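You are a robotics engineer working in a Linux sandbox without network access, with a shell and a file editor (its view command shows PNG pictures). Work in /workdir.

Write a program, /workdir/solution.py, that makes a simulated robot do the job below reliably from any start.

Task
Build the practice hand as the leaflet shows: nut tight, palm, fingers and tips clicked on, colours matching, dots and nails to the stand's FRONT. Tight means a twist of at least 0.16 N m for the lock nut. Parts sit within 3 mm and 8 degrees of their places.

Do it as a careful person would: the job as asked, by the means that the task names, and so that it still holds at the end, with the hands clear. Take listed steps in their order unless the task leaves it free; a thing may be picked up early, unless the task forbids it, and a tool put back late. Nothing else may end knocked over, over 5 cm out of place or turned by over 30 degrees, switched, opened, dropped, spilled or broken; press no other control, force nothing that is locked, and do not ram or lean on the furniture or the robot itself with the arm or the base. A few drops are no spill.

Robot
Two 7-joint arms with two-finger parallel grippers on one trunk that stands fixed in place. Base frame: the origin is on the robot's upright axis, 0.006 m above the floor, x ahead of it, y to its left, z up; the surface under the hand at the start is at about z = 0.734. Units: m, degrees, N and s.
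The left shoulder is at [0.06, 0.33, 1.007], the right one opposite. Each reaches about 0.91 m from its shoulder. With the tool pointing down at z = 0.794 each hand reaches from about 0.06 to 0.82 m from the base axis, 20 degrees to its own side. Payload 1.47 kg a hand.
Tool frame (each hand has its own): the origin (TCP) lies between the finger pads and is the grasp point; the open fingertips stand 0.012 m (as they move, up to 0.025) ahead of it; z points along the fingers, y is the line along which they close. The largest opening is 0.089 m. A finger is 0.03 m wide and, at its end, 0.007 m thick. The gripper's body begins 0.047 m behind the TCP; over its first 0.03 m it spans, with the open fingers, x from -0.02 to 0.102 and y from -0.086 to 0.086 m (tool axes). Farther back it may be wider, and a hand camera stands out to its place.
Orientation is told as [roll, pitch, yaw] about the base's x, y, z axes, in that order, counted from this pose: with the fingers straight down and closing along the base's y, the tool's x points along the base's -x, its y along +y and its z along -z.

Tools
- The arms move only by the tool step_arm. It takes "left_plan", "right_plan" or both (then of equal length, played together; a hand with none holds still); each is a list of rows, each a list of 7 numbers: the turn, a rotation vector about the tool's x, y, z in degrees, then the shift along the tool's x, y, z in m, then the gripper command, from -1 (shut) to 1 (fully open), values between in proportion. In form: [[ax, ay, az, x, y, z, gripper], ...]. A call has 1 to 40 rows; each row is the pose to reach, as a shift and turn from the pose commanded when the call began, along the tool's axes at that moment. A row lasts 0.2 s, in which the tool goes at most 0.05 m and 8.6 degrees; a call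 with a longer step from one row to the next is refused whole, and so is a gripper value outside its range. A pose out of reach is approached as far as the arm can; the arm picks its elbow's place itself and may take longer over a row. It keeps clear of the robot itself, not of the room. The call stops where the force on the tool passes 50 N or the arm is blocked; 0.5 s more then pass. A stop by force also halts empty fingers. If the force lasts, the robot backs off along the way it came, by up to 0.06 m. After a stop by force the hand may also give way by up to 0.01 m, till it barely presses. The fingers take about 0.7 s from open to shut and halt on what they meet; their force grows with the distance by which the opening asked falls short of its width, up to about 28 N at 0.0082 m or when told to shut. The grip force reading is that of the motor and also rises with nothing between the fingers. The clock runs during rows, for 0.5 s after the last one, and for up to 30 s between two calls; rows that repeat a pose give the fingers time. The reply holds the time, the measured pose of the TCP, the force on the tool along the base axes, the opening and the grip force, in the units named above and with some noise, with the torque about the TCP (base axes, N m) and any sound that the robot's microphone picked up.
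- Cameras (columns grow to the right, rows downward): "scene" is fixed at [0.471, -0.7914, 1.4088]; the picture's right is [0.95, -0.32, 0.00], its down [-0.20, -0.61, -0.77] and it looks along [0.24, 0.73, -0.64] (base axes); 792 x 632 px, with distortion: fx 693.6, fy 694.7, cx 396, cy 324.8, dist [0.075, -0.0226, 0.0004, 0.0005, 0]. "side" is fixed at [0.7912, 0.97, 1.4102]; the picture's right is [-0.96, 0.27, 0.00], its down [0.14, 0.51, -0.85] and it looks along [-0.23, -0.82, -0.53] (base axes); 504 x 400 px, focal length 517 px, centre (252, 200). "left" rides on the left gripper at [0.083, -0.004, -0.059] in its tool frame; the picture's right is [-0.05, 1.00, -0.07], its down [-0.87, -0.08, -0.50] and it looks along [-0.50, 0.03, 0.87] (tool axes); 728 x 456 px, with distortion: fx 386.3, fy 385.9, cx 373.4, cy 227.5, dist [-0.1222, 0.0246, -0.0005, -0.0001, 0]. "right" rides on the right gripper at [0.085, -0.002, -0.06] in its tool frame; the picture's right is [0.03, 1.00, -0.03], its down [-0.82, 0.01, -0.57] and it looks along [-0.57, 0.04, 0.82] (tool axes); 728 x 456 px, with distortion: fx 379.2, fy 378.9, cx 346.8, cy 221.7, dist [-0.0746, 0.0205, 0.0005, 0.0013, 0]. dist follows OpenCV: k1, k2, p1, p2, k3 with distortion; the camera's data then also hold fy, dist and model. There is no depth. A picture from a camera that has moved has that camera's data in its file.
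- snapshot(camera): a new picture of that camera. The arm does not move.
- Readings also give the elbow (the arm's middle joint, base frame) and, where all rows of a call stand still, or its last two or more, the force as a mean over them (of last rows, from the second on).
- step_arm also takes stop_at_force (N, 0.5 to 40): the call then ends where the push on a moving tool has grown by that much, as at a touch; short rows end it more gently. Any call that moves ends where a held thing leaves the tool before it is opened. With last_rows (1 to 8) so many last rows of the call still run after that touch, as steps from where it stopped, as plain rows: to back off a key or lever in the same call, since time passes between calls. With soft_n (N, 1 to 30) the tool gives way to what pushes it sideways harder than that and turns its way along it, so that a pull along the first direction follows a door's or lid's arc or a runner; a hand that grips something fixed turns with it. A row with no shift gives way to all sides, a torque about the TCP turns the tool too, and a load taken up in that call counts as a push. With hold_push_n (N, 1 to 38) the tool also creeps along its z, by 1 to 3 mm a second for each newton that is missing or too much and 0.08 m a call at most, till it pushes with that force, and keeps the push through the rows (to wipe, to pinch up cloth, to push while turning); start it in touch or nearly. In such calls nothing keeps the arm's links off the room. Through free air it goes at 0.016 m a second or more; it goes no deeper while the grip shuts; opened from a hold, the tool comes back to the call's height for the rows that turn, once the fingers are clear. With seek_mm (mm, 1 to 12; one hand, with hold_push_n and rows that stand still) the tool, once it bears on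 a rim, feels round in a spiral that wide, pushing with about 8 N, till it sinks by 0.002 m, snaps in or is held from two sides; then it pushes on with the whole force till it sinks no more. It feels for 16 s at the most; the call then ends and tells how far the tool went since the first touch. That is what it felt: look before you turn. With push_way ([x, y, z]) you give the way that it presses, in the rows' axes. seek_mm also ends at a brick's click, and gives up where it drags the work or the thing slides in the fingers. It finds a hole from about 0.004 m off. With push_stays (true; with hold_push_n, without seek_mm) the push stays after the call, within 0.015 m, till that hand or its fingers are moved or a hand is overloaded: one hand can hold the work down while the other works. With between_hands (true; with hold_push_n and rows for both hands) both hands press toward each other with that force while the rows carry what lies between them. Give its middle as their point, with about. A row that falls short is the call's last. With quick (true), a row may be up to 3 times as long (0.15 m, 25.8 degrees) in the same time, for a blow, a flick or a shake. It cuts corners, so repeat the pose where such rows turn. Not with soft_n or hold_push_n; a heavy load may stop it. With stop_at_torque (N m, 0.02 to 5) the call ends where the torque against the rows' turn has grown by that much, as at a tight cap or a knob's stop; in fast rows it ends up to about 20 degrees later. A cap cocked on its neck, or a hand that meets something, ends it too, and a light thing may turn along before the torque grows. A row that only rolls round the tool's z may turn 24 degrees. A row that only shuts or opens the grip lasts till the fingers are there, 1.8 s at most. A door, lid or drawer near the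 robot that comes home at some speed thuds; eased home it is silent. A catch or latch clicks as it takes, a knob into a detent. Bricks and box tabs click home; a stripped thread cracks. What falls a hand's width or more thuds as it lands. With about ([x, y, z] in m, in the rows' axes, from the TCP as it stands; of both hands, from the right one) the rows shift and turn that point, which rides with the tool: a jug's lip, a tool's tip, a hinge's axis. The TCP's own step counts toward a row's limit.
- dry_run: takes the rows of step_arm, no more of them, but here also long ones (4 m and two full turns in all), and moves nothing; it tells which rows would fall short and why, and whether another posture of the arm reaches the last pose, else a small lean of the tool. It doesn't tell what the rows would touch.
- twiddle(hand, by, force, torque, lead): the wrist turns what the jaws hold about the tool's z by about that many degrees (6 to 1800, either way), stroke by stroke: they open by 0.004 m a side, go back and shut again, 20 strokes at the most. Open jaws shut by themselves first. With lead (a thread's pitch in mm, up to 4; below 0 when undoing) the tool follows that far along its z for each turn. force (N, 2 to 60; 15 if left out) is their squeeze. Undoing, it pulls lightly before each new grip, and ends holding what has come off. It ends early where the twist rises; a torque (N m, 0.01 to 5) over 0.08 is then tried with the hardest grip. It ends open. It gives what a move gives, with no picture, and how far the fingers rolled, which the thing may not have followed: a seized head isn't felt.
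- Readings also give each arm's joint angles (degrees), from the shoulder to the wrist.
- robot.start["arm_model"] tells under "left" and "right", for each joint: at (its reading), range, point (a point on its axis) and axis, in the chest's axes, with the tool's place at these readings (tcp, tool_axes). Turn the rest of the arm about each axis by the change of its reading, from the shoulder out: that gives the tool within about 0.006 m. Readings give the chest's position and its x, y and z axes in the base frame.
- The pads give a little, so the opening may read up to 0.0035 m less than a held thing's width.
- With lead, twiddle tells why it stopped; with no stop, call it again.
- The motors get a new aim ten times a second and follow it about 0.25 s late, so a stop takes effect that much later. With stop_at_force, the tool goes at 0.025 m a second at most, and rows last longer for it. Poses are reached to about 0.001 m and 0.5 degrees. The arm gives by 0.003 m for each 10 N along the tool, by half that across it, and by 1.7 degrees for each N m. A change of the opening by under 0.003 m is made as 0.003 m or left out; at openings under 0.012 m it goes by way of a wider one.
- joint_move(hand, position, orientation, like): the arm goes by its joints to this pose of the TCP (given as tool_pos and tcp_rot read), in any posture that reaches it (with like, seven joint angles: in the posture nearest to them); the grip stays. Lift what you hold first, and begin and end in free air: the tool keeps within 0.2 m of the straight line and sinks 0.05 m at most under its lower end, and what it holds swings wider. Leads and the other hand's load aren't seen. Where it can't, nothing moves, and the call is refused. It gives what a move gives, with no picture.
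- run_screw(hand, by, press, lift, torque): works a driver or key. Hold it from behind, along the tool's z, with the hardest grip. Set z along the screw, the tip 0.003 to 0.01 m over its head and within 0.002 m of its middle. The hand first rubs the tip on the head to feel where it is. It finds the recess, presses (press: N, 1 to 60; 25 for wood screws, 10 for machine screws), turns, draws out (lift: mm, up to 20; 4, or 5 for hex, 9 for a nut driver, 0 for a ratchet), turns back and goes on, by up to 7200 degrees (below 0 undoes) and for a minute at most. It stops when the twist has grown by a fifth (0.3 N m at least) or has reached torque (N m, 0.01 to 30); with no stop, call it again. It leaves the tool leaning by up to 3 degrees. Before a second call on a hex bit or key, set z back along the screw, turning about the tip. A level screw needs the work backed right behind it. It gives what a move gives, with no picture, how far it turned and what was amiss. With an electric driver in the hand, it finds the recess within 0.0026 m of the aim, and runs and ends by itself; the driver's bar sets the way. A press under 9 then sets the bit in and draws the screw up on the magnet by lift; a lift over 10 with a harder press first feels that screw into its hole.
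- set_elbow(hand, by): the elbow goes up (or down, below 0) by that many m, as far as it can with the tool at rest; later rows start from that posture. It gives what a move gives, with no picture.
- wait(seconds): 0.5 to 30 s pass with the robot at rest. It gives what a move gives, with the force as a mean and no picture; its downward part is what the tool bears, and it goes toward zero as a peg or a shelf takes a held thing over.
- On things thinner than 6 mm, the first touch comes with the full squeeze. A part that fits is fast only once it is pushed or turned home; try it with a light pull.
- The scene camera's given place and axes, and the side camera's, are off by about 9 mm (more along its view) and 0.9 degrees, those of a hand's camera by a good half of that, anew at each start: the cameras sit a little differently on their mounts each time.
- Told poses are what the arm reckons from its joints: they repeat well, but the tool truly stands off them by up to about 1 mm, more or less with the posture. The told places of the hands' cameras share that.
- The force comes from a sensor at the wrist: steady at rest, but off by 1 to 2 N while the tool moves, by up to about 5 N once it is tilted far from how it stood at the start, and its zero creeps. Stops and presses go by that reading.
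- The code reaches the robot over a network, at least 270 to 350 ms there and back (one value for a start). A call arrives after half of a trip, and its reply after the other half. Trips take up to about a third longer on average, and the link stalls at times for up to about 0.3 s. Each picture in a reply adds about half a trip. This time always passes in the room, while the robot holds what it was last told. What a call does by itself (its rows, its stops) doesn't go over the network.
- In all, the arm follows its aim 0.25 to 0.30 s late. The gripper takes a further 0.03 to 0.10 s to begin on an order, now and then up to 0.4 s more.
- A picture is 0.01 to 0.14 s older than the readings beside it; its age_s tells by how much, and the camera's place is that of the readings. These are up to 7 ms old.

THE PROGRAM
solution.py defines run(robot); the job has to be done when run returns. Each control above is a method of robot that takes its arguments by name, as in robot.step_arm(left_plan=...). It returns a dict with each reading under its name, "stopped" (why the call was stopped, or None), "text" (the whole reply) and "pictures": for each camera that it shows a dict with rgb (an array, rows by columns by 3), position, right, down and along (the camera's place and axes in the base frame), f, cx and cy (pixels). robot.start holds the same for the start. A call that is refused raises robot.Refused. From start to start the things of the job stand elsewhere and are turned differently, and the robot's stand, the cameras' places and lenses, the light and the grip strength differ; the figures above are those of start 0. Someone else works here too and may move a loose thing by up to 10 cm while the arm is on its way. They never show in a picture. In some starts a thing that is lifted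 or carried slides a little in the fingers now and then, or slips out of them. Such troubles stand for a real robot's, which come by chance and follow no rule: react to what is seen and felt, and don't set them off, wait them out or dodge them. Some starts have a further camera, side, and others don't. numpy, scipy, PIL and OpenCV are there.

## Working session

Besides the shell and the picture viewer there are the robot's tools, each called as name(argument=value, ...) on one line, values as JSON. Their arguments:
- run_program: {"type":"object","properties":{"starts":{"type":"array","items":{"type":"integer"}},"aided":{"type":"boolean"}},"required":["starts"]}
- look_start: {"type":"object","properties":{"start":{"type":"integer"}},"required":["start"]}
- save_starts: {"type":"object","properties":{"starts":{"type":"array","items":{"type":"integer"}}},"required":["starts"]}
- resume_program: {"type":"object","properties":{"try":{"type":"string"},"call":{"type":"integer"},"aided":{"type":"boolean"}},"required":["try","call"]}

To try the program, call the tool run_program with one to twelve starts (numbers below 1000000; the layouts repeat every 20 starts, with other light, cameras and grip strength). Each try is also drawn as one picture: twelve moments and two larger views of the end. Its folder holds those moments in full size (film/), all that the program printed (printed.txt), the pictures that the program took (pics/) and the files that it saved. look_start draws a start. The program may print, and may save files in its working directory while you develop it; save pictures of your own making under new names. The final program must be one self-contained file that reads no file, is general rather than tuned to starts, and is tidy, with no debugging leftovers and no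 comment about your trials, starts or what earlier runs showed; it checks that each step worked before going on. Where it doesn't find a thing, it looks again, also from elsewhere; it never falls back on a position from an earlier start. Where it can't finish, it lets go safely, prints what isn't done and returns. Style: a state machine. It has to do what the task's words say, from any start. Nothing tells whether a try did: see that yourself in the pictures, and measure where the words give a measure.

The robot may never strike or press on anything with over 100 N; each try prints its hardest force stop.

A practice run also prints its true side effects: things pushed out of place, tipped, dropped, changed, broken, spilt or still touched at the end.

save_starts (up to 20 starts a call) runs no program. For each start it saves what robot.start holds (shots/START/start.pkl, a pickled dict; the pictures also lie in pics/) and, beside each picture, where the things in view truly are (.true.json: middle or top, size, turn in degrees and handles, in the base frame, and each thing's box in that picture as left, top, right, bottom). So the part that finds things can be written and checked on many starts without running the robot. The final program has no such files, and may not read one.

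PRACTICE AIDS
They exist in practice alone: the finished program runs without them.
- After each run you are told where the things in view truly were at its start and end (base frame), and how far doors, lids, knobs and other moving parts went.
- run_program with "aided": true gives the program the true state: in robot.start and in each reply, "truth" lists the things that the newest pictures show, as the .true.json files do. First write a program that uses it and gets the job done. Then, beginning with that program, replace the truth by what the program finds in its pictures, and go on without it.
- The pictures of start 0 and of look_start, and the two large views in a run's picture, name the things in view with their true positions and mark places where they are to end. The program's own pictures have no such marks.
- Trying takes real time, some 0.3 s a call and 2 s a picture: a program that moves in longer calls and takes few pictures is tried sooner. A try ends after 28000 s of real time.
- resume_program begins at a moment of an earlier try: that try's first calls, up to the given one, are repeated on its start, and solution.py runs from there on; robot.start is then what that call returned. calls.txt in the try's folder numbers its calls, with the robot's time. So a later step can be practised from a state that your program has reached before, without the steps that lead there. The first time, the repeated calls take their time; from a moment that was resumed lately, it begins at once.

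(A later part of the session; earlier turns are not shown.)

```bash
cd /workdir && wc -l src/*.py dev/*.py && cat src/a_geometry.py src/b_solids.py src/c_parts.py
```

```text
   118 src/a_geometry.py
   136 src/b_solids.py
   122 src/c_parts.py
   213 src/d_arm.py
   106 src/e_view.py
    94 src/f_fit.py
   109 src/g_calibrate.py
    48 src/h_bench.py
   186 src/i_mover.py
    57 src/j_find.py
   196 src/k_parts_find.py
   100 src/l_grasp.py
   186 src/m_planner.py
   162 src/n_eyes.py
   159 src/o_hands.py
   107 src/p_job.py
    70 dev/ba.py
    42 dev/base0.py
    14 dev/c1.py
    32 dev/col1.py
    23 dev/d4.py
    41 dev/data.py
     2 dev/ed.py
    19 dev/ex1.py
    31 dev/ex2.py
    46 dev/ex3.py
    24 dev/fake.py
    53 dev/kin0.py
    67 dev/logger.py
    17 dev/mont.py
    26 dev/p1.py
    11 dev/r1.py
    12 dev/rel.py
    20 dev/rp.py
    39 dev/sf1.py
    34 dev/sf2.py
    15 dev/sf3.py
    76 dev/shapefit.py
    12 dev/t1.py
     8 dev/t2.py
     8 dev/t3.py
    37 dev/t4.py
    15 dev/t5.py
    15 dev/t6.py
    10 dev/t7.py
    41 dev/t8.py
    12 dev/t9.py
    12 dev/truths.py
    22 dev/x1.py
  3005 total
"""Builds the practice hand: collar, sleeve, lock nut, palm, five fingers, five tips.

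The parts are found by fitting their shapes to the hand cameras' pictures, grasps are planned
against what was seen, and each step is checked before the next begins.
Lengths are in mm and angles in degrees; a pose is a 4 x 4 matrix.
"""
import itertools
from copy import copy
from dataclasses import dataclass, field
from enum import Enum, auto
from functools import cached_property, lru_cache
from operator import itemgetter

import cv2
import numpy as np
from scipy import ndimage
from scipy.optimize import least_squares, linear_sum_assignment
from scipy.sparse import csr_matrix
from scipy.sparse.csgraph import dijkstra
from scipy.spatial import ConvexHull
from scipy.spatial.distance import cdist
from scipy.spatial.transform import Rotation

X, Y, Z = np.eye(3)
WORLD = np.eye(4)
HANDS = ("left", "right")
DICE = np.random.default_rng()
OTHER = {"left": "right", "right": "left"}


# ---------------------------------------------------------------- geometry

def norm(v):
    return np.linalg.norm(v, axis=-1)


def unit(v):
    v = np.asarray(v, float)
    return v / np.maximum(norm(v), 1e-12)[..., None]


def wrap(angle):
    return (angle + 180) % 360 - 180


def heading(v):
    return np.degrees(np.arctan2(v[1], v[0]))


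def angle_between(a, b):
    return np.degrees(np.arccos(np.clip(unit(a) @ unit(b), -1, 1)))


def rot(axis, angle):
    """Rotation matrices about the x (0), y (1) or z (2) axis."""
    a = np.radians(np.asarray(angle, float))
    i, j = (axis + 1) % 3, (axis + 2) % 3
    R = np.zeros(a.shape + (3, 3))
    R[..., axis, axis] = 1
    R[..., i, i] = R[..., j, j] = np.cos(a)
    R[..., j, i] = np.sin(a)
    R[..., i, j] = -R[..., j, i]
    return R


def turn(vector):
    return Rotation.from_rotvec(vector, degrees=True).as_matrix()


def turn_of(T):
    return Rotation.from_matrix(T[..., :3, :3]).as_rotvec(degrees=True)


def turn_onto(a, b):
    """The smallest rotation that takes direction a to direction b."""
    return turn(unit(np.cross(a, b)) * angle_between(a, b))


def pose(R=WORLD[:3, :3], p=(0, 0, 0)):
    T = np.zeros(np.shape(R)[:-2] + (4, 4))
    T[..., :3, :3], T[..., :3, 3], T[..., 3, 3] = R, p, 1
    return T


def shift(v):
    return pose(p=v)


def inv(T):
    return pose(T[:3, :3].T, -T[:3, 3] @ T[:3, :3])


def apply(T, points):
    return np.asarray(points) @ T[:3, :3].T + T[:3, 3]


def about(R, point):
    """The rotation R about a point, as a pose."""
    return pose(R, point - R @ point)


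def frame(z, x):
    """Axes with the given z, and x as near to the given one as it can be."""
    z = unit(z)
    y = unit(np.cross(z, x))
    return np.stack([np.cross(y, z), y, z], 1)


def apart(A, B):
    """The distance and the angle between two poses."""
    return norm(A[:3, 3] - B[:3, 3]), norm(turn_of(inv(A) @ B))


def blend(A, B, share):
    D = inv(A) @ B
    return A @ pose(turn(turn_of(D) * share), D[:3, 3] * share)


# ---------------------------------------------------------------- shapes

BEARINGS = rot(2, np.arange(120) * 137.508) @ rot(1, np.degrees(np.arccos(np.linspace(-0.992, 0.992, 120)))) @ Z


def ring(a, b, z, n=24, power=2.0, x=0.0):
    """A level superellipse with half axes a and b."""
    t = np.arange(n) * 2 * np.pi / n
    c, s = np.cos(t), np.sin(t)
    return np.c_[x + a * np.sign(c) * abs(c) ** (2 / power),
                 b * np.sign(s) * abs(s) ** (2 / power), np.full(n, z)]


def box(xs, ys, zs):
    return np.array(list(itertools.product(xs, ys, zs)), float)


class Solid:
    """A convex body of one colour."""

    def __init__(self, colour, *corners):
        self.colour = colour
        self.corners = np.vstack(corners)
        self.middle = (self.corners.min(0) + self.corners.max(0)) / 2
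        self.radius = norm(self.corners - self.middle).max()

    @cached_property
    def hull(self):
        return ConvexHull(self.corners)

    @cached_property
    def planes(self):
        return np.unique(self.hull.equations.round(5), axis=0)

    def distance(self, points):
        """A lower bound of the points' distance; negative inside."""
        return (points @ self.planes[:, :3].T + self.planes[:, 3]).max(-1)

    def crossed(self, points, eye, margin, behind=False):
        """Whether the sight lines to the points (with behind: also past them) meet the body."""
        way = unit(eye - points)
        hit = norm(np.cross(self.middle - points, way)) < self.radius + margin
        if hit.any():
            height = points[hit] @ self.planes[:, :3].T + self.planes[:, 3] - margin
            slope = way[hit] @ self.planes[:, :3].T + 1e-9
            t = -height / slope
            enter = np.where(slope < 0, t, -np.inf).max(1)
            leave = np.minimum(np.where(slope > 0, t, np.inf).min(1), norm(eye - points[hit]))
            hit[hit] = leave > (enter if behind else np.maximum(enter, 0))
        return hit

    def surface(self, spacing):
        """Points spread over the surface, and their normals."""
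        a, b, c = self.corners[self.hull.simplices].transpose(1, 0, 2)
        area = np.cumsum(norm(np.cross(b - a, c - a)) / 2)
        k = np.arange(int(area[-1] / spacing ** 2) + 12) + 0.5
        face = np.searchsorted(area, k / len(k) * area[-1])
        u, v = np.sqrt(k * 0.7548777 % 1)[:, None], (k * 0.5698403 % 1)[:, None]
        points = (1 - u) * a[face] + u * (1 - v) * b[face] + u * v * c[face]
        return points, self.hull.equations[face, :3]


class Mark:
    """A flat patch on a body (dot, hole, face), seen where the view is steep enough."""

    def __init__(self, colour, corners, normal, steep=0.35):
        self.colour, self.corners, self.normal, self.steep = colour, corners, normal, steep
        self.middle = corners.mean(0)


@dataclass
class Handle:
    """Where a thing may be gripped: points that the pads should cover, how many will do, and the tool's angles."""
    points: np.ndarray
    enough: int
    rolls: range
    tilts: range


class Shape:
    """A thing made of solids and marks. Its z runs up from its foot and its front is -y.

    rests lists how it can lie, each as a tilt onto its front after a roll about its own z.
    """

    def __init__(self, solids, marks=(), rests=((0, 0),), handles=(), keyed=True):
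        self.solids, self.marks = list(solids), list(marks)
        self.rests, self.handles, self.keyed = rests, handles, keyed
        self.corners = np.vstack([s.corners for s in self.solids])
        self.middle = (self.corners.min(0) + self.corners.max(0)) / 2
        self.radius = norm(self.corners - self.middle).max()
        self.height = self.corners[:, 2].max()

    @cached_property
    def cloud(self):
        return np.vstack([self.corners] + [s.surface(3.5)[0] for s in self.solids])

    @cached_property
    def sketch(self):
        return self.cloud[np.unique((self.cloud / 8).round(), axis=0, return_index=True)[1]]

    @cached_property
    def spots(self):
        """Surface samples by colour: points, normals scaled by area, and from which BEARINGS each is seen."""
        samples = {}
        for solid in self.solids:
            spacing = np.sqrt(solid.hull.area / 90) + 0.6
            points, normals = solid.surface(spacing)
            bare = np.ones(len(points), bool)
            for mark in self.marks:
                if mark.colour != solid.colour:
                    bare &= norm(points - mark.middle) > norm(mark.corners - mark.middle).mean() + 0.8
            samples.setdefault(solid.colour, []).append(np.c_[points, normals * spacing ** 2][bare])
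        for mark in self.marks:
            if all(mark.colour != solid.colour for solid in self.solids):
                points = np.r_[[mark.middle], mark.middle + 0.55 * (mark.corners - mark.middle)]
                area = 2.8 * norm(mark.corners - mark.middle).mean() ** 2 / len(points)
                samples.setdefault(mark.colour, []).append(np.c_[points, np.tile(mark.normal * area, (len(points), 1))])
        spots = {}
        for colour, rows in samples.items():
            points, normals = np.hsplit(np.vstack(rows), 2)
            raised = points + unit(normals) * (1.0 if colour != "hole" else 9.0)
            hidden = [np.any([s.crossed(raised, 1e3 * way, 0) for s in self.solids], 0) for way in BEARINGS]
            spots[colour] = points, normals, ~np.array(hidden)
        return spots

    def distance(self, points, within=30.0):
        """The least distance of the points from the shape, if it is under within."""
        least = within
        for solid in self.solids:
            near = points[norm(points - solid.middle) < solid.radius + least]
            if len(near):
                least = min(least, solid.distance(near).min())
        return least


# ---------------------------------------------------------------- the kit

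BOARD_X, BOARD_Y, BOARD_THICK = (-390, 390), (-130, 150), 8
ROD_TOP, THREAD_TOP = 108, 88


def peg(x, z, height, a, b, colour="white"):
    return Solid(colour, box((x - a, x + a), (-b, b), (z, z + height - 2)),
                 box((x - a + 0.8, x + a - 0.8), (0.8 - b, b - 0.8), (z + height,)))


def dot(colour, x, y, z, radius):
    return Mark(colour, ring(radius, radius, 0, 12)[:, [0, 2, 1]] + [x, y, z], -Y, 0.3)


def socket(a, b):
    return Mark("hole", box((-a, a), (-b, b), (0,)), -Z, 0.45)


def drum(colour, radius, height):
    return Solid(colour, ring(radius, radius, 0, 32), ring(radius, radius, height, 32))


def bore(top):
    return [Mark("hole", ring(6.2, 6.2, top, 16), Z, 0.55), Mark("hole", ring(6.2, 6.2, 0, 16), -Z, 0.55)]


def shaft(low, high, enough, step=10):
    return Handle(box((0,), (0,), np.arange(low, high + 1)), enough, range(0, 360, step), range(-90, 91, step // 2))


def finger_shape(colour, a, length):
    b = 0.93 * a
    body = Solid("skin", ring(a, b, 0), ring(a, b, 0.55 * length), ring(0.92 * a, 0.92 * b, length))
    return Shape([body, peg(0, length, 9, 3.5, 2.25)], [dot(colour, 0, -b - 0.4, 8.2, 3.7), socket(4.35, 2.9)],
                 rests=[(0, 0)] + [(90, roll) for roll in range(0, 360, 90)], handles=[shaft(11, length - 1, 19)])


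def tip_shape(colour, a):
    b = 0.92 * a
    body = [ring(s * a, s * b, z) for s, z in ((1, 0), (1, 12), (0.89, 20.2), (0.61, 25), (0.24, 26.9))]
    nail = [ring(0.75 * a * np.sin(t), 1.6 * np.sin(t), 13.5 * np.cos(t), 10) + [0, -0.92 * b, 20]
            for t in np.radians([8, 35, 62, 90, 118, 145, 172])]
    return Shape([Solid("skin", *body), Solid(colour, *nail)], [socket(3.85, 2.6)],
                 rests=[(0, 0), (87, 0)] + [(94, roll) for roll in (70, 135, 180, 225, 290)], handles=[shaft(2, 22, 19)])


@dataclass(frozen=True)
class Digit:
    name: str
    colour: str
    x: float
    z: float
    half_width: float
    length: float


DIGITS = (Digit("thumb", "red", 61, 44, 10.5, 30), Digit("index", "pink", 34.5, 90, 9.0, 46),
          Digit("middle", "purple", 11.5, 90, 9.25, 55), Digit("ring", "teal", -11.5, 90, 8.85, 49),
          Digit("little", "yellow", -34.5, 90, 8.0, 34))


def palm_shape():
    wrist, *hand = [ring(a, b, z, 28, 3) for a, b, z in (
        (23.9, 17.8, 0), (28.4, 17.5, 19), (41, 16.6, 45), (46.8, 13.8, 77), (45.8, 10.9, 90))]
    ball = [ring(a, b, z, 20, 2, x) for a, b, z, x in (
        (11.9, 14.6, 18.1, 33.3), (21.8, 13.4, 35.4, 49.7), (23.2, 12.2, 44, 50.9))]
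    return Shape([Solid("skin", *hand), Solid("skin", wrist, hand[0]), Solid("skin", *ball)]
                 + [peg(d.x, d.z, 12, 4.05, 2.55) for d in DIGITS],
                 [dot(d.colour, min(d.x, 57), -14.3, d.z - 8, 4.3) for d in DIGITS] + [socket(5.3, 3.2)],
                 rests=[(0, 0), (93, 0), (93, 180)],
                 handles=[Handle(box((-8, 0, 8), (0,), range(34, 71, 4)), 18, range(0, 360, 180), range(-90, 91, 10)),
                          Handle(box((0,), range(-9, 10, 3), (9, 13, 17)), 14, range(90, 360, 180), range(-90, 91, 180))])


PALM = palm_shape()
COLLAR = Shape([drum("brass", 28.1, 14)], bore(6) + [Mark("brass", ring(r, r, 14, 32), Z, 0.3) for r in (24.2, 28)],
               rests=[(0, 0), (180, 0)], handles=[shaft(1, 13, 10, 20)], keyed=False)
SLEEVE = Shape([drum("skin", 23.5, 52)], bore(52) + [Mark("skin", ring(23.5, 23.5, 52, 32), Z, 0.3)],
               rests=[(0, 0), (90, 0)], handles=[shaft(10, 51, 22, 20)], keyed=False)
NUT = Shape([drum("black", 20.8, 12)], bore(12), handles=[shaft(1, 11, 8, 20)], keyed=False)
STAND = Shape([Solid("black", ring(61.3, 61.3, 0, 48), ring(61.7, 61.7, 15, 48), ring(58, 58, 18.5, 48)),
               Solid("steel", ring(5.8, 5.8, 18, 16), ring(5.8, 5.8, THREAD_TOP, 16)),
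               peg(0, THREAD_TOP, ROD_TOP - THREAD_TOP, 4.75, 2.65, "steel")])
PINS = Shape([Solid("steel", box((-2.5, 2.5), (-2.5, 2.5), (0, 7)) + [side * x, y, 0])
              for side, y in ((1, -60), (-1, 40)) for x in range(110, 331, 55)])
BOARD = Shape(STAND.solids, [Mark("grey", box(BOARD_X, BOARD_Y, (0,)), Z)])


@dataclass(eq=False)
class Part:
    """A part of the kit: where it is, and its seat on its parent (on the stand, if it has none)."""
    name: str
    shape: Shape
    seat: np.ndarray
    travel: float
    parent: "Part" = None
    pose: np.ndarray = None
    last_seen: np.ndarray = None
    fitted: bool = False
    setbacks: int = 0

    @property
    def centre(self):
        return apply(self.pose, self.shape.middle)

    def lose(self):
        self.last_seen, self.pose, self.fitted = self.centre, None, False


def make_kit():
    """The parts in the leaflet's order. A part's travel is how far it slides on from the first touch."""
    rings = [Part(name, shape, shift(z * Z), ROD_TOP - z)
             for name, shape, z in (("collar", COLLAR, 20), ("sleeve", SLEEVE, 26), ("nut", NUT, 78))]
    palm = Part("palm", PALM, shift(90 * Z), ROD_TOP - 90)
    fingers = [Part(f"{d.name} finger", finger_shape(d.colour, d.half_width, d.length), shift([d.x, 0, d.z]), 12, palm)
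               for d in DIGITS]
    tips = [Part(f"{d.name} tip", tip_shape(d.colour, 0.92 * d.half_width), shift(d.length * Z), 9, finger)
            for d, finger in zip(DIGITS, fingers)]
    return rings + [palm] + fingers + tips
```

```bash
cd /workdir && cat src/d_arm.py src/e_view.py
```

```text
# ---------------------------------------------------------------- the robot

FULL_OPEN = 88.8
TOOL_DOWN = np.diag([-1.0, 1.0, -1.0])


def fingertip(opening):
    """How far the fingertips stand ahead of the TCP; they swing on 55 mm links."""
    return np.sqrt(55 ** 2 - (opening / 2 - 9) ** 2) - 30


@lru_cache(maxsize=None)
def gripper_boxes(narrow, wide):
    """Boxes (low and high corner, tool axes) that hold the gripper between two openings; pads first."""
    far, near, y0, y1 = fingertip(max(narrow, min(wide, 18))), fingertip(wide), narrow / 2, wide / 2
    jaw = [((-16, y0, near - 39), (16, y1 + 6.6, far)),
           ((-9, y0 + 6, near - 41), (9, y1 + 13, far - 10)),
           ((-16, y0 + 4, -47), (16, y1 + 18, far - 39)),
           ((-8, y0 + 4, near - 70), (8, y1 + 31, far - 47)),
           ((-8, 20, -85), (8, 51 + 0.78 * y1, far - 58 - 0.35 * y0))]
    mirrored = [((a[0], -b[1], a[2]), (b[0], -a[1], b[2])) for a, b in jaw]
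    body = [((-24, -51, -82), (38, 51, -46)), ((-38, -53, -175), (38, 53, -82)),
            ((-55, -19, -120), (-30, 19, -80)), ((30, -7, -125), (66, 7, -93)),
            ((66, -20, -105), (112, 20, -54))]
    return np.array([b for pair in zip(jaw, mirrored) for b in pair] + body, float)


@lru_cache(maxsize=None)
def gripper_shape(opening, with_camera=True):
    boxes = gripper_boxes(opening, opening)
    return Shape([Solid(None, box(*b.T)) for b in (boxes if with_camera else boxes[:-2])])


def open_pads_shape():
    """The outline of the open jaws, exact enough to tell where a hand camera sits."""
    end, y, t = fingertip(FULL_OPEN), FULL_OPEN / 2, np.radians([0, 30, 60, 90])
    x, z = np.r_[12.15 + 3.85 * np.cos(t), 16], np.r_[end - 3.85 * (1 - np.sin(t)), end - 36]
    solids = []
    for side in (1, -1):
        layers = [np.c_[flip * x * (1 - bevel / 16), np.full(5, side * (y + depth)), z - bevel]
                  for depth, bevel in ((0.1, 1.15), (2.4, 0), (6.85, 0)) for flip in (1, -1)]
        solids += [Solid("black", *layers),
                   Solid("black", box((-9.3, 9.3), (side * (y + 6), side * (y + 12.9)), (end - 41, end - 10.3))),
                   Solid(None, box((-18, 18), (side * (y - 1), side * (y + 25)), (end - 70, end - 33)))]
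    return Shape(solids)


class Trouble(Exception):
    """A step did not go as planned."""


class Kinematics:
    """Forward and inverse kinematics of one arm."""

    UPPER, FORE, HAND = np.array([[52.5, 0, 293], [-77.5, 0, 342.5], [-76, 0, 246.9]])
    FLANGE = np.diag([-1.0, -1.0, 1.0])
    STRETCH = 645.0

    def __init__(self, model, chest):
        self.shoulder = (np.array(chest) + model["point"][0]) * 1e3
        self.low, self.high = np.array(model["range"]).T
        self.sense = np.where(np.arange(7) % 2, 1, np.sign(model["axis"][0][2]))
        self.zeros = np.zeros(7)

    def forward(self, joints):
        """The tool's pose, and the places of the elbow, the forearm's bend, the wrist and the hand's back."""
        q = np.moveaxis((joints + self.zeros) * self.sense, -1, 0)
        upper = rot(2, q[0]) @ rot(1, q[1]) @ rot(2, q[2])
        fore = upper @ rot(1, q[3])
        hand = fore @ rot(2, q[4]) @ rot(1, q[5])
        elbow = self.shoulder + upper @ self.UPPER
        wrist = elbow + fore @ self.FORE
        links = [elbow, elbow + fore @ [-77.5, 0, 110], wrist, wrist + hand @ [-76, 0, 0], wrist + hand @ [-76, 0, 60]]
        return pose(hand @ rot(2, q[6]) @ self.FLANGE, wrist + hand @ self.HAND), np.stack(links, -2)

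    def told(self, joints):
        """The tool's pose as the robot reckons it, not knowing its joints' zero errors."""
        return self.forward(joints - self.zeros)[0]

    def correction(self, joints):
        return inv(self.told(joints)) @ self.forward(joints)[0]

    def stretch(self, T):
        """The least distance from the shoulder at which the wrist can be for a pose."""
        x, y, z = (self.shoulder - T[:3, 3]) @ T[:3, :3]
        return np.hypot(np.hypot(x, y) + self.HAND[0], z + self.HAND[2])

    def postures(self, T):
        """Joint angles that reach a pose, one set for each of many angles of the last joint."""
        if self.stretch(T) > self.STRETCH:
            return np.zeros((0, 7))
        q7 = np.repeat(np.arange(-171.0, 172, 2), 2)
        hand = T[:3, :3] @ self.FLANGE @ rot(2, -q7)
        wrist = T[:3, 3] - hand @ self.HAND - self.shoulder
        span, way = norm(wrist), unit(wrist)
        a, b = norm(self.UPPER), norm(self.FORE)
        with np.errstate(invalid="ignore"):
            q4 = np.degrees(np.arccos((span ** 2 - a * a - b * b) / (2 * a * b))) + angle_between(self.UPPER, self.FORE)
            local = self.UPPER + rot(1, q4) @ self.FORE
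            lean = heading((local[:, 2], local[:, 0]))
            wx, wz = (way * hand[:, :, 0]).sum(1), (way * hand[:, :, 2]).sum(1)
            swing = np.degrees(np.arccos(np.cos(np.radians(q4 - lean)) / np.hypot(wx, wz)))
            q6 = wrap(heading((wz, -wx)) + swing * np.resize([1, -1], len(q7)))
        good = np.isfinite(q6) & (span < self.STRETCH)
        q4, q6, q7, hand, way, lean = (v[good] for v in (q4, q6, q7, hand, way, lean))
        hinge = unit(np.cross(way, (hand @ rot(1, -q6))[:, :, 2]))
        upper = np.stack([np.cross(hinge, way), hinge, way], 2) @ rot(1, -lean)
        fore = upper @ rot(1, q4)
        q5 = heading(((hinge * hand[:, :, 1]).sum(1), -(fore[:, :, 0] * hand[:, :, 1]).sum(1)))
        q1, q3 = heading(upper[:, :2, 2].T), heading((-upper[:, 2, 0], upper[:, 2, 1]))
        q2 = np.degrees(np.arccos(np.clip(upper[:, 2, 2], -1, 1)))
        both = np.r_[np.c_[q1, q2, q3, q4, q5, q6, q7], np.c_[wrap(q1 + 180), -q2, wrap(q3 + 180), q4, q5, q6, q7]]
        both = both * self.sense - self.zeros
        return both[self.allowed(both)]

    def allowed(self, joints):
        return ((joints > self.low + 8) & (joints < self.high - 8)).all(-1)

    def strain(self, joints):
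        """How awkward postures are: near a joint's end, stretched, or with the elbow low."""
        used = (2 * joints - self.low - self.high) / (self.high - self.low)
        elbow = self.forward(joints)[1][..., 0, 2] - self.shoulder[2]
        return (used ** 6).sum(-1) + (np.maximum(55 - joints[..., 3], 0) / 20) ** 2 + (300 - elbow) / 300

    def nudged(self, joints, offset):
        """The nearest posture that has the TCP shifted by offset, however the tool then points."""
        goal = self.forward(joints)[0][:3, 3] + offset
        for _ in range(6):
            here, *moved = self.forward(joints + np.r_[np.zeros((1, 7)), np.eye(7)])[0][:, :3, 3]
            slope = moved - here
            joints = joints + slope @ np.linalg.solve(slope.T @ slope + np.eye(3), goal - here)
        return np.clip(joints, self.low + 9, self.high - 9)


class Rig:
    """The robot's controls, its latest readings and what it was last told."""

    def __init__(self, robot):
        self.robot, self.reading, self.swaying = robot, robot.start, False
        self.arms = {h: Kinematics(robot.start["arm_model"][h], robot.start["chest position"]) for h in HANDS}
        self.asked = {h: self.opening(h) for h in HANDS}
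        self.commanded = {h: self.told(h) for h in HANDS}

    def call(self, control, **arguments):
        try:
            reply = getattr(self.robot, control)(**arguments)
        except self.robot.Refused as refusal:
            raise Trouble(f"{control} was refused: {refusal}") from None
        if "left_tool_pos" in reply:
            self.reading, self.swaying = reply, control == "joint_move"
        return reply

    def settle(self):
        if self.swaying:
            self.call("wait", seconds=0.5)

    def told(self, hand):
        R = Rotation.from_euler("xyz", self.reading[f"{hand}_tcp_rot"], degrees=True).as_matrix()
        return pose(R @ TOOL_DOWN, np.array(self.reading[f"{hand}_tool_pos"]) * 1e3)

    def tool(self, hand):
        return self.told(hand) @ self.arms[hand].correction(self.joints(hand))

    def joints(self, hand):
        return np.array(self.reading[f"{hand}_joint angles"])

    def opening(self, hand):
        return self.reading[f"{hand}_gripper_width"] * 1e3

    def force(self, hand):
        return np.array(self.reading[f"{hand}_ft_force"])

    def torque(self, hand, point):
        """The torque on the tool about a point, in N m."""
        lever = (self.tool(hand)[:3, 3] - point) / 1e3
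        return np.array(self.reading[f"{hand}_torque"]) + np.cross(lever, self.force(hand))

    def play(self, hand, steps, **options):
        """Runs rows, given as steps from the pose last commanded."""
        grip = float(np.clip(2 * self.asked[hand] / FULL_OPEN - 1, -1, 1))
        rows = [[*turn_of(step).tolist(), *(step[:3, 3] / 1e3).tolist(), grip] for step in steps]
        reply = self.call("step_arm", **{f"{hand}_plan": rows}, **options)
        strayed = reply["stopped"] or options.keys() & {"hold_push_n", "soft_n"}
        self.commanded[hand] = self.told(hand) if strayed else self.commanded[hand] @ steps[-1]
        return reply

    def glide(self, hand, *goals, pace=20.0, **options):
        """Moves the tool along straight lines through the goals, by pace mm a row."""
        back = inv(self.commanded[hand] @ self.arms[hand].correction(self.joints(hand)))
        steps = []
        for A, B in itertools.pairwise([WORLD] + [back @ goal for goal in goals]):
            distance, angle = apart(A, B)
            count = int(max(distance / pace, angle / 8)) + 1
            steps += [blend(A, B, (i + 1) / count) for i in range(count)]
        while True:
            reply = self.play(hand, steps[:40], **options)
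            if reply["stopped"] or len(steps) <= 40:
                return reply
            steps = [inv(steps[39]) @ step for step in steps[40:]]

    def jaws(self, hand, opening):
        self.asked[hand] = opening
        return self.play(hand, [WORLD])

    def swing(self, hand, joints):
        T = self.arms[hand].told(joints)
        angles = Rotation.from_matrix(T[:3, :3] @ TOOL_DOWN).as_euler("xyz", degrees=True)
        reply = self.call("joint_move", hand=hand, position=(T[:3, 3] / 1e3).tolist(),
                          orientation=angles.tolist(), like=joints.tolist())
        self.commanded[hand] = self.told(hand) if reply["stopped"] else T
        return reply


# ---------------------------------------------------------------- pictures

# Each colour's ranges of hue, saturation and lightness, reckoned from the board's grey.
COLOURS = {"skin": ((-64, -24), (0.17, 0.5), (-0.4, 2)), "brass": ((-95, -60), (0.45, 3), (-0.9, 2)),
           "black": ((-180, 180), (-1, 0.08), (-4, -0.33)), "white": ((-180, 180), (-1, 0.14), (0.2, 2)),
           "steel": ((-180, 180), (-1, 0.1), (-4, 2)), "hole": ((-180, 180), (-1, 3), (-4, -0.3)),
           "red": ((-22, 8), (0.55, 3), (-0.9, 0.25)), "pink": ((3, 26), (0.3, 0.75), (0.0, 2)),
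           "purple": ((38, 70), (0.2, 3), (-1.2, 0.5)), "teal": ((155, 215), (0.12, 3), (-1.2, 0.6)),
           "yellow": ((-95, -66), (0.42, 3), (-0.5, 2))}


def within(value, low, high, soft):
    """1 inside a range, falling to 0 over soft beyond it."""
    return np.clip(1 + np.minimum(value - low, high - value) / soft, 0, 1)


class View:
    """One picture with its camera."""

    def __init__(self, picture, hand=None, joints=None):
        self.hand, self.joints, self.tool = hand, joints, None
        self.rgb = np.ascontiguousarray(picture["rgb"], np.uint8)
        self.smooth = cv2.GaussianBlur(self.rgb.astype(np.float32), (0, 0), 0.7)
        self.size = np.array(self.rgb.shape[1::-1])
        self.focal = np.array([picture["f"], picture.get("fy", picture["f"])])
        self.centre = np.array([picture["cx"], picture["cy"]]) - 0.5
        self.dist = np.array(picture.get("dist", np.zeros(5)), float)
        axes = np.c_[picture["right"], picture["down"], picture["along"]]
        self.told = pose(Rotation.from_matrix(axes).as_matrix(), np.array(picture["position"]) * 1e3)
        self.pose = self.told
        self.grey = np.ones(3)
        self.blockers, self.maps = [], {}

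    def project(self, points, base=WORLD):
        c = apply(inv(self.pose) @ base, points)
        depth = np.maximum(c[..., 2], 1.0)
        x, y = np.clip(c[..., 0] / depth, -2.5, 2.5), np.clip(c[..., 1] / depth, -2.5, 2.5)
        k1, k2, p1, p2, k3 = self.dist
        r = np.minimum(x * x + y * y, 2.5)
        gain = 1 + r * (k1 + r * (k2 + r * k3)) + 2 * (p1 * y + p2 * x)
        return np.stack([x * gain + p2 * r, y * gain + p1 * r], -1) * self.focal + self.centre

    def rays(self, pixels):
        """The directions of pixels, in the camera's axes."""
        flat = ((np.asarray(pixels, float) - self.centre) / self.focal).reshape(-1, 1, 2)
        flat = cv2.undistortPointsIter(flat, np.eye(3), self.dist, None, None, (3, 30, 1e-8))
        return unit(np.c_[flat[:, 0], np.ones(len(flat))])

    def inside(self, pixels, border=3):
        return ((pixels > border) & (pixels < self.size - 1 - border)).all(-1)

    def shows(self, points, others=(), margin=1.0):
        """Which of the points are in the picture and behind no gripper or other thing."""
        shown = self.inside(self.project(points))
        eye, middle = self.pose[:3, 3], points.mean(0)
        spread = norm(points - middle).max() + margin
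        for shape, T in (*self.blockers, *others):
            back = inv(T)
            here, at, local = apply(back, eye), apply(back, middle), apply(back, points)
            way = unit(at - here)
            for solid in shape.solids:
                off = solid.middle - here
                if off @ off - (off @ way) ** 2 < (solid.radius + spread) ** 2:
                    shown &= ~solid.crossed(local, here, margin)
        return shown

    def covered(self, things, margin):
        """A mask of the pixels that things cover, widened by a margin in pixels."""
        mask = np.zeros(self.rgb.shape[:2], np.uint8)
        for shape, T in things:
            for solid in shape.solids:
                if apply(inv(self.pose) @ T, solid.corners)[:, 2].min() > 2:
                    hull = cv2.convexHull(self.project(solid.corners, T).round().astype(np.int32))
                    cv2.fillConvexPoly(mask, hull, 1)
                    cv2.polylines(mask, [hull], True, 1, 2 * margin + 1)
        return mask

    @cached_property
    def free(self):
        return self.covered(self.blockers, 4) == 0

    def sample(self, pixels):
        """The colours at pixels, scaled so that the board's grey is 1."""
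        flat = pixels.astype(np.float32).reshape(len(pixels), -1, 2)
        colours = cv2.remap(self.smooth, flat, None, cv2.INTER_LINEAR, borderMode=cv2.BORDER_REPLICATE)
        return colours.reshape(pixels.shape[:-1] + (3,)) / np.float32(self.grey)

    @cached_property
    def tones(self):
        """Each pixel's redness, blueness and lightness, as logarithms."""
        red, green, blue = cv2.split(np.log(self.smooth / np.float32(self.grey) + np.float32(0.05)))
        return cv2.merge([red - green, blue - green, np.maximum(red, np.maximum(green, blue))])

    def likeness(self, colour):
        """How well each pixel matches a colour, from 0 to 1."""
        if colour not in self.maps:
            (hue_low, hue_high), saturations, lightnesses = COLOURS[colour]
            redness, blueness, lightness = cv2.split(self.tones)
            saturation, hue = cv2.cartToPolar(redness, blueness, angleInDegrees=True)
            middle = (hue_low + hue_high) / 2
            self.maps[colour] = (within(middle + wrap(hue - middle), hue_low, hue_high, 10)
                                 * within(saturation, *saturations, max(0.06, 0.3 * saturations[0]))
                                 * within(lightness, *lightnesses, 0.2)).astype(np.float16)
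        return self.maps[colour]
```

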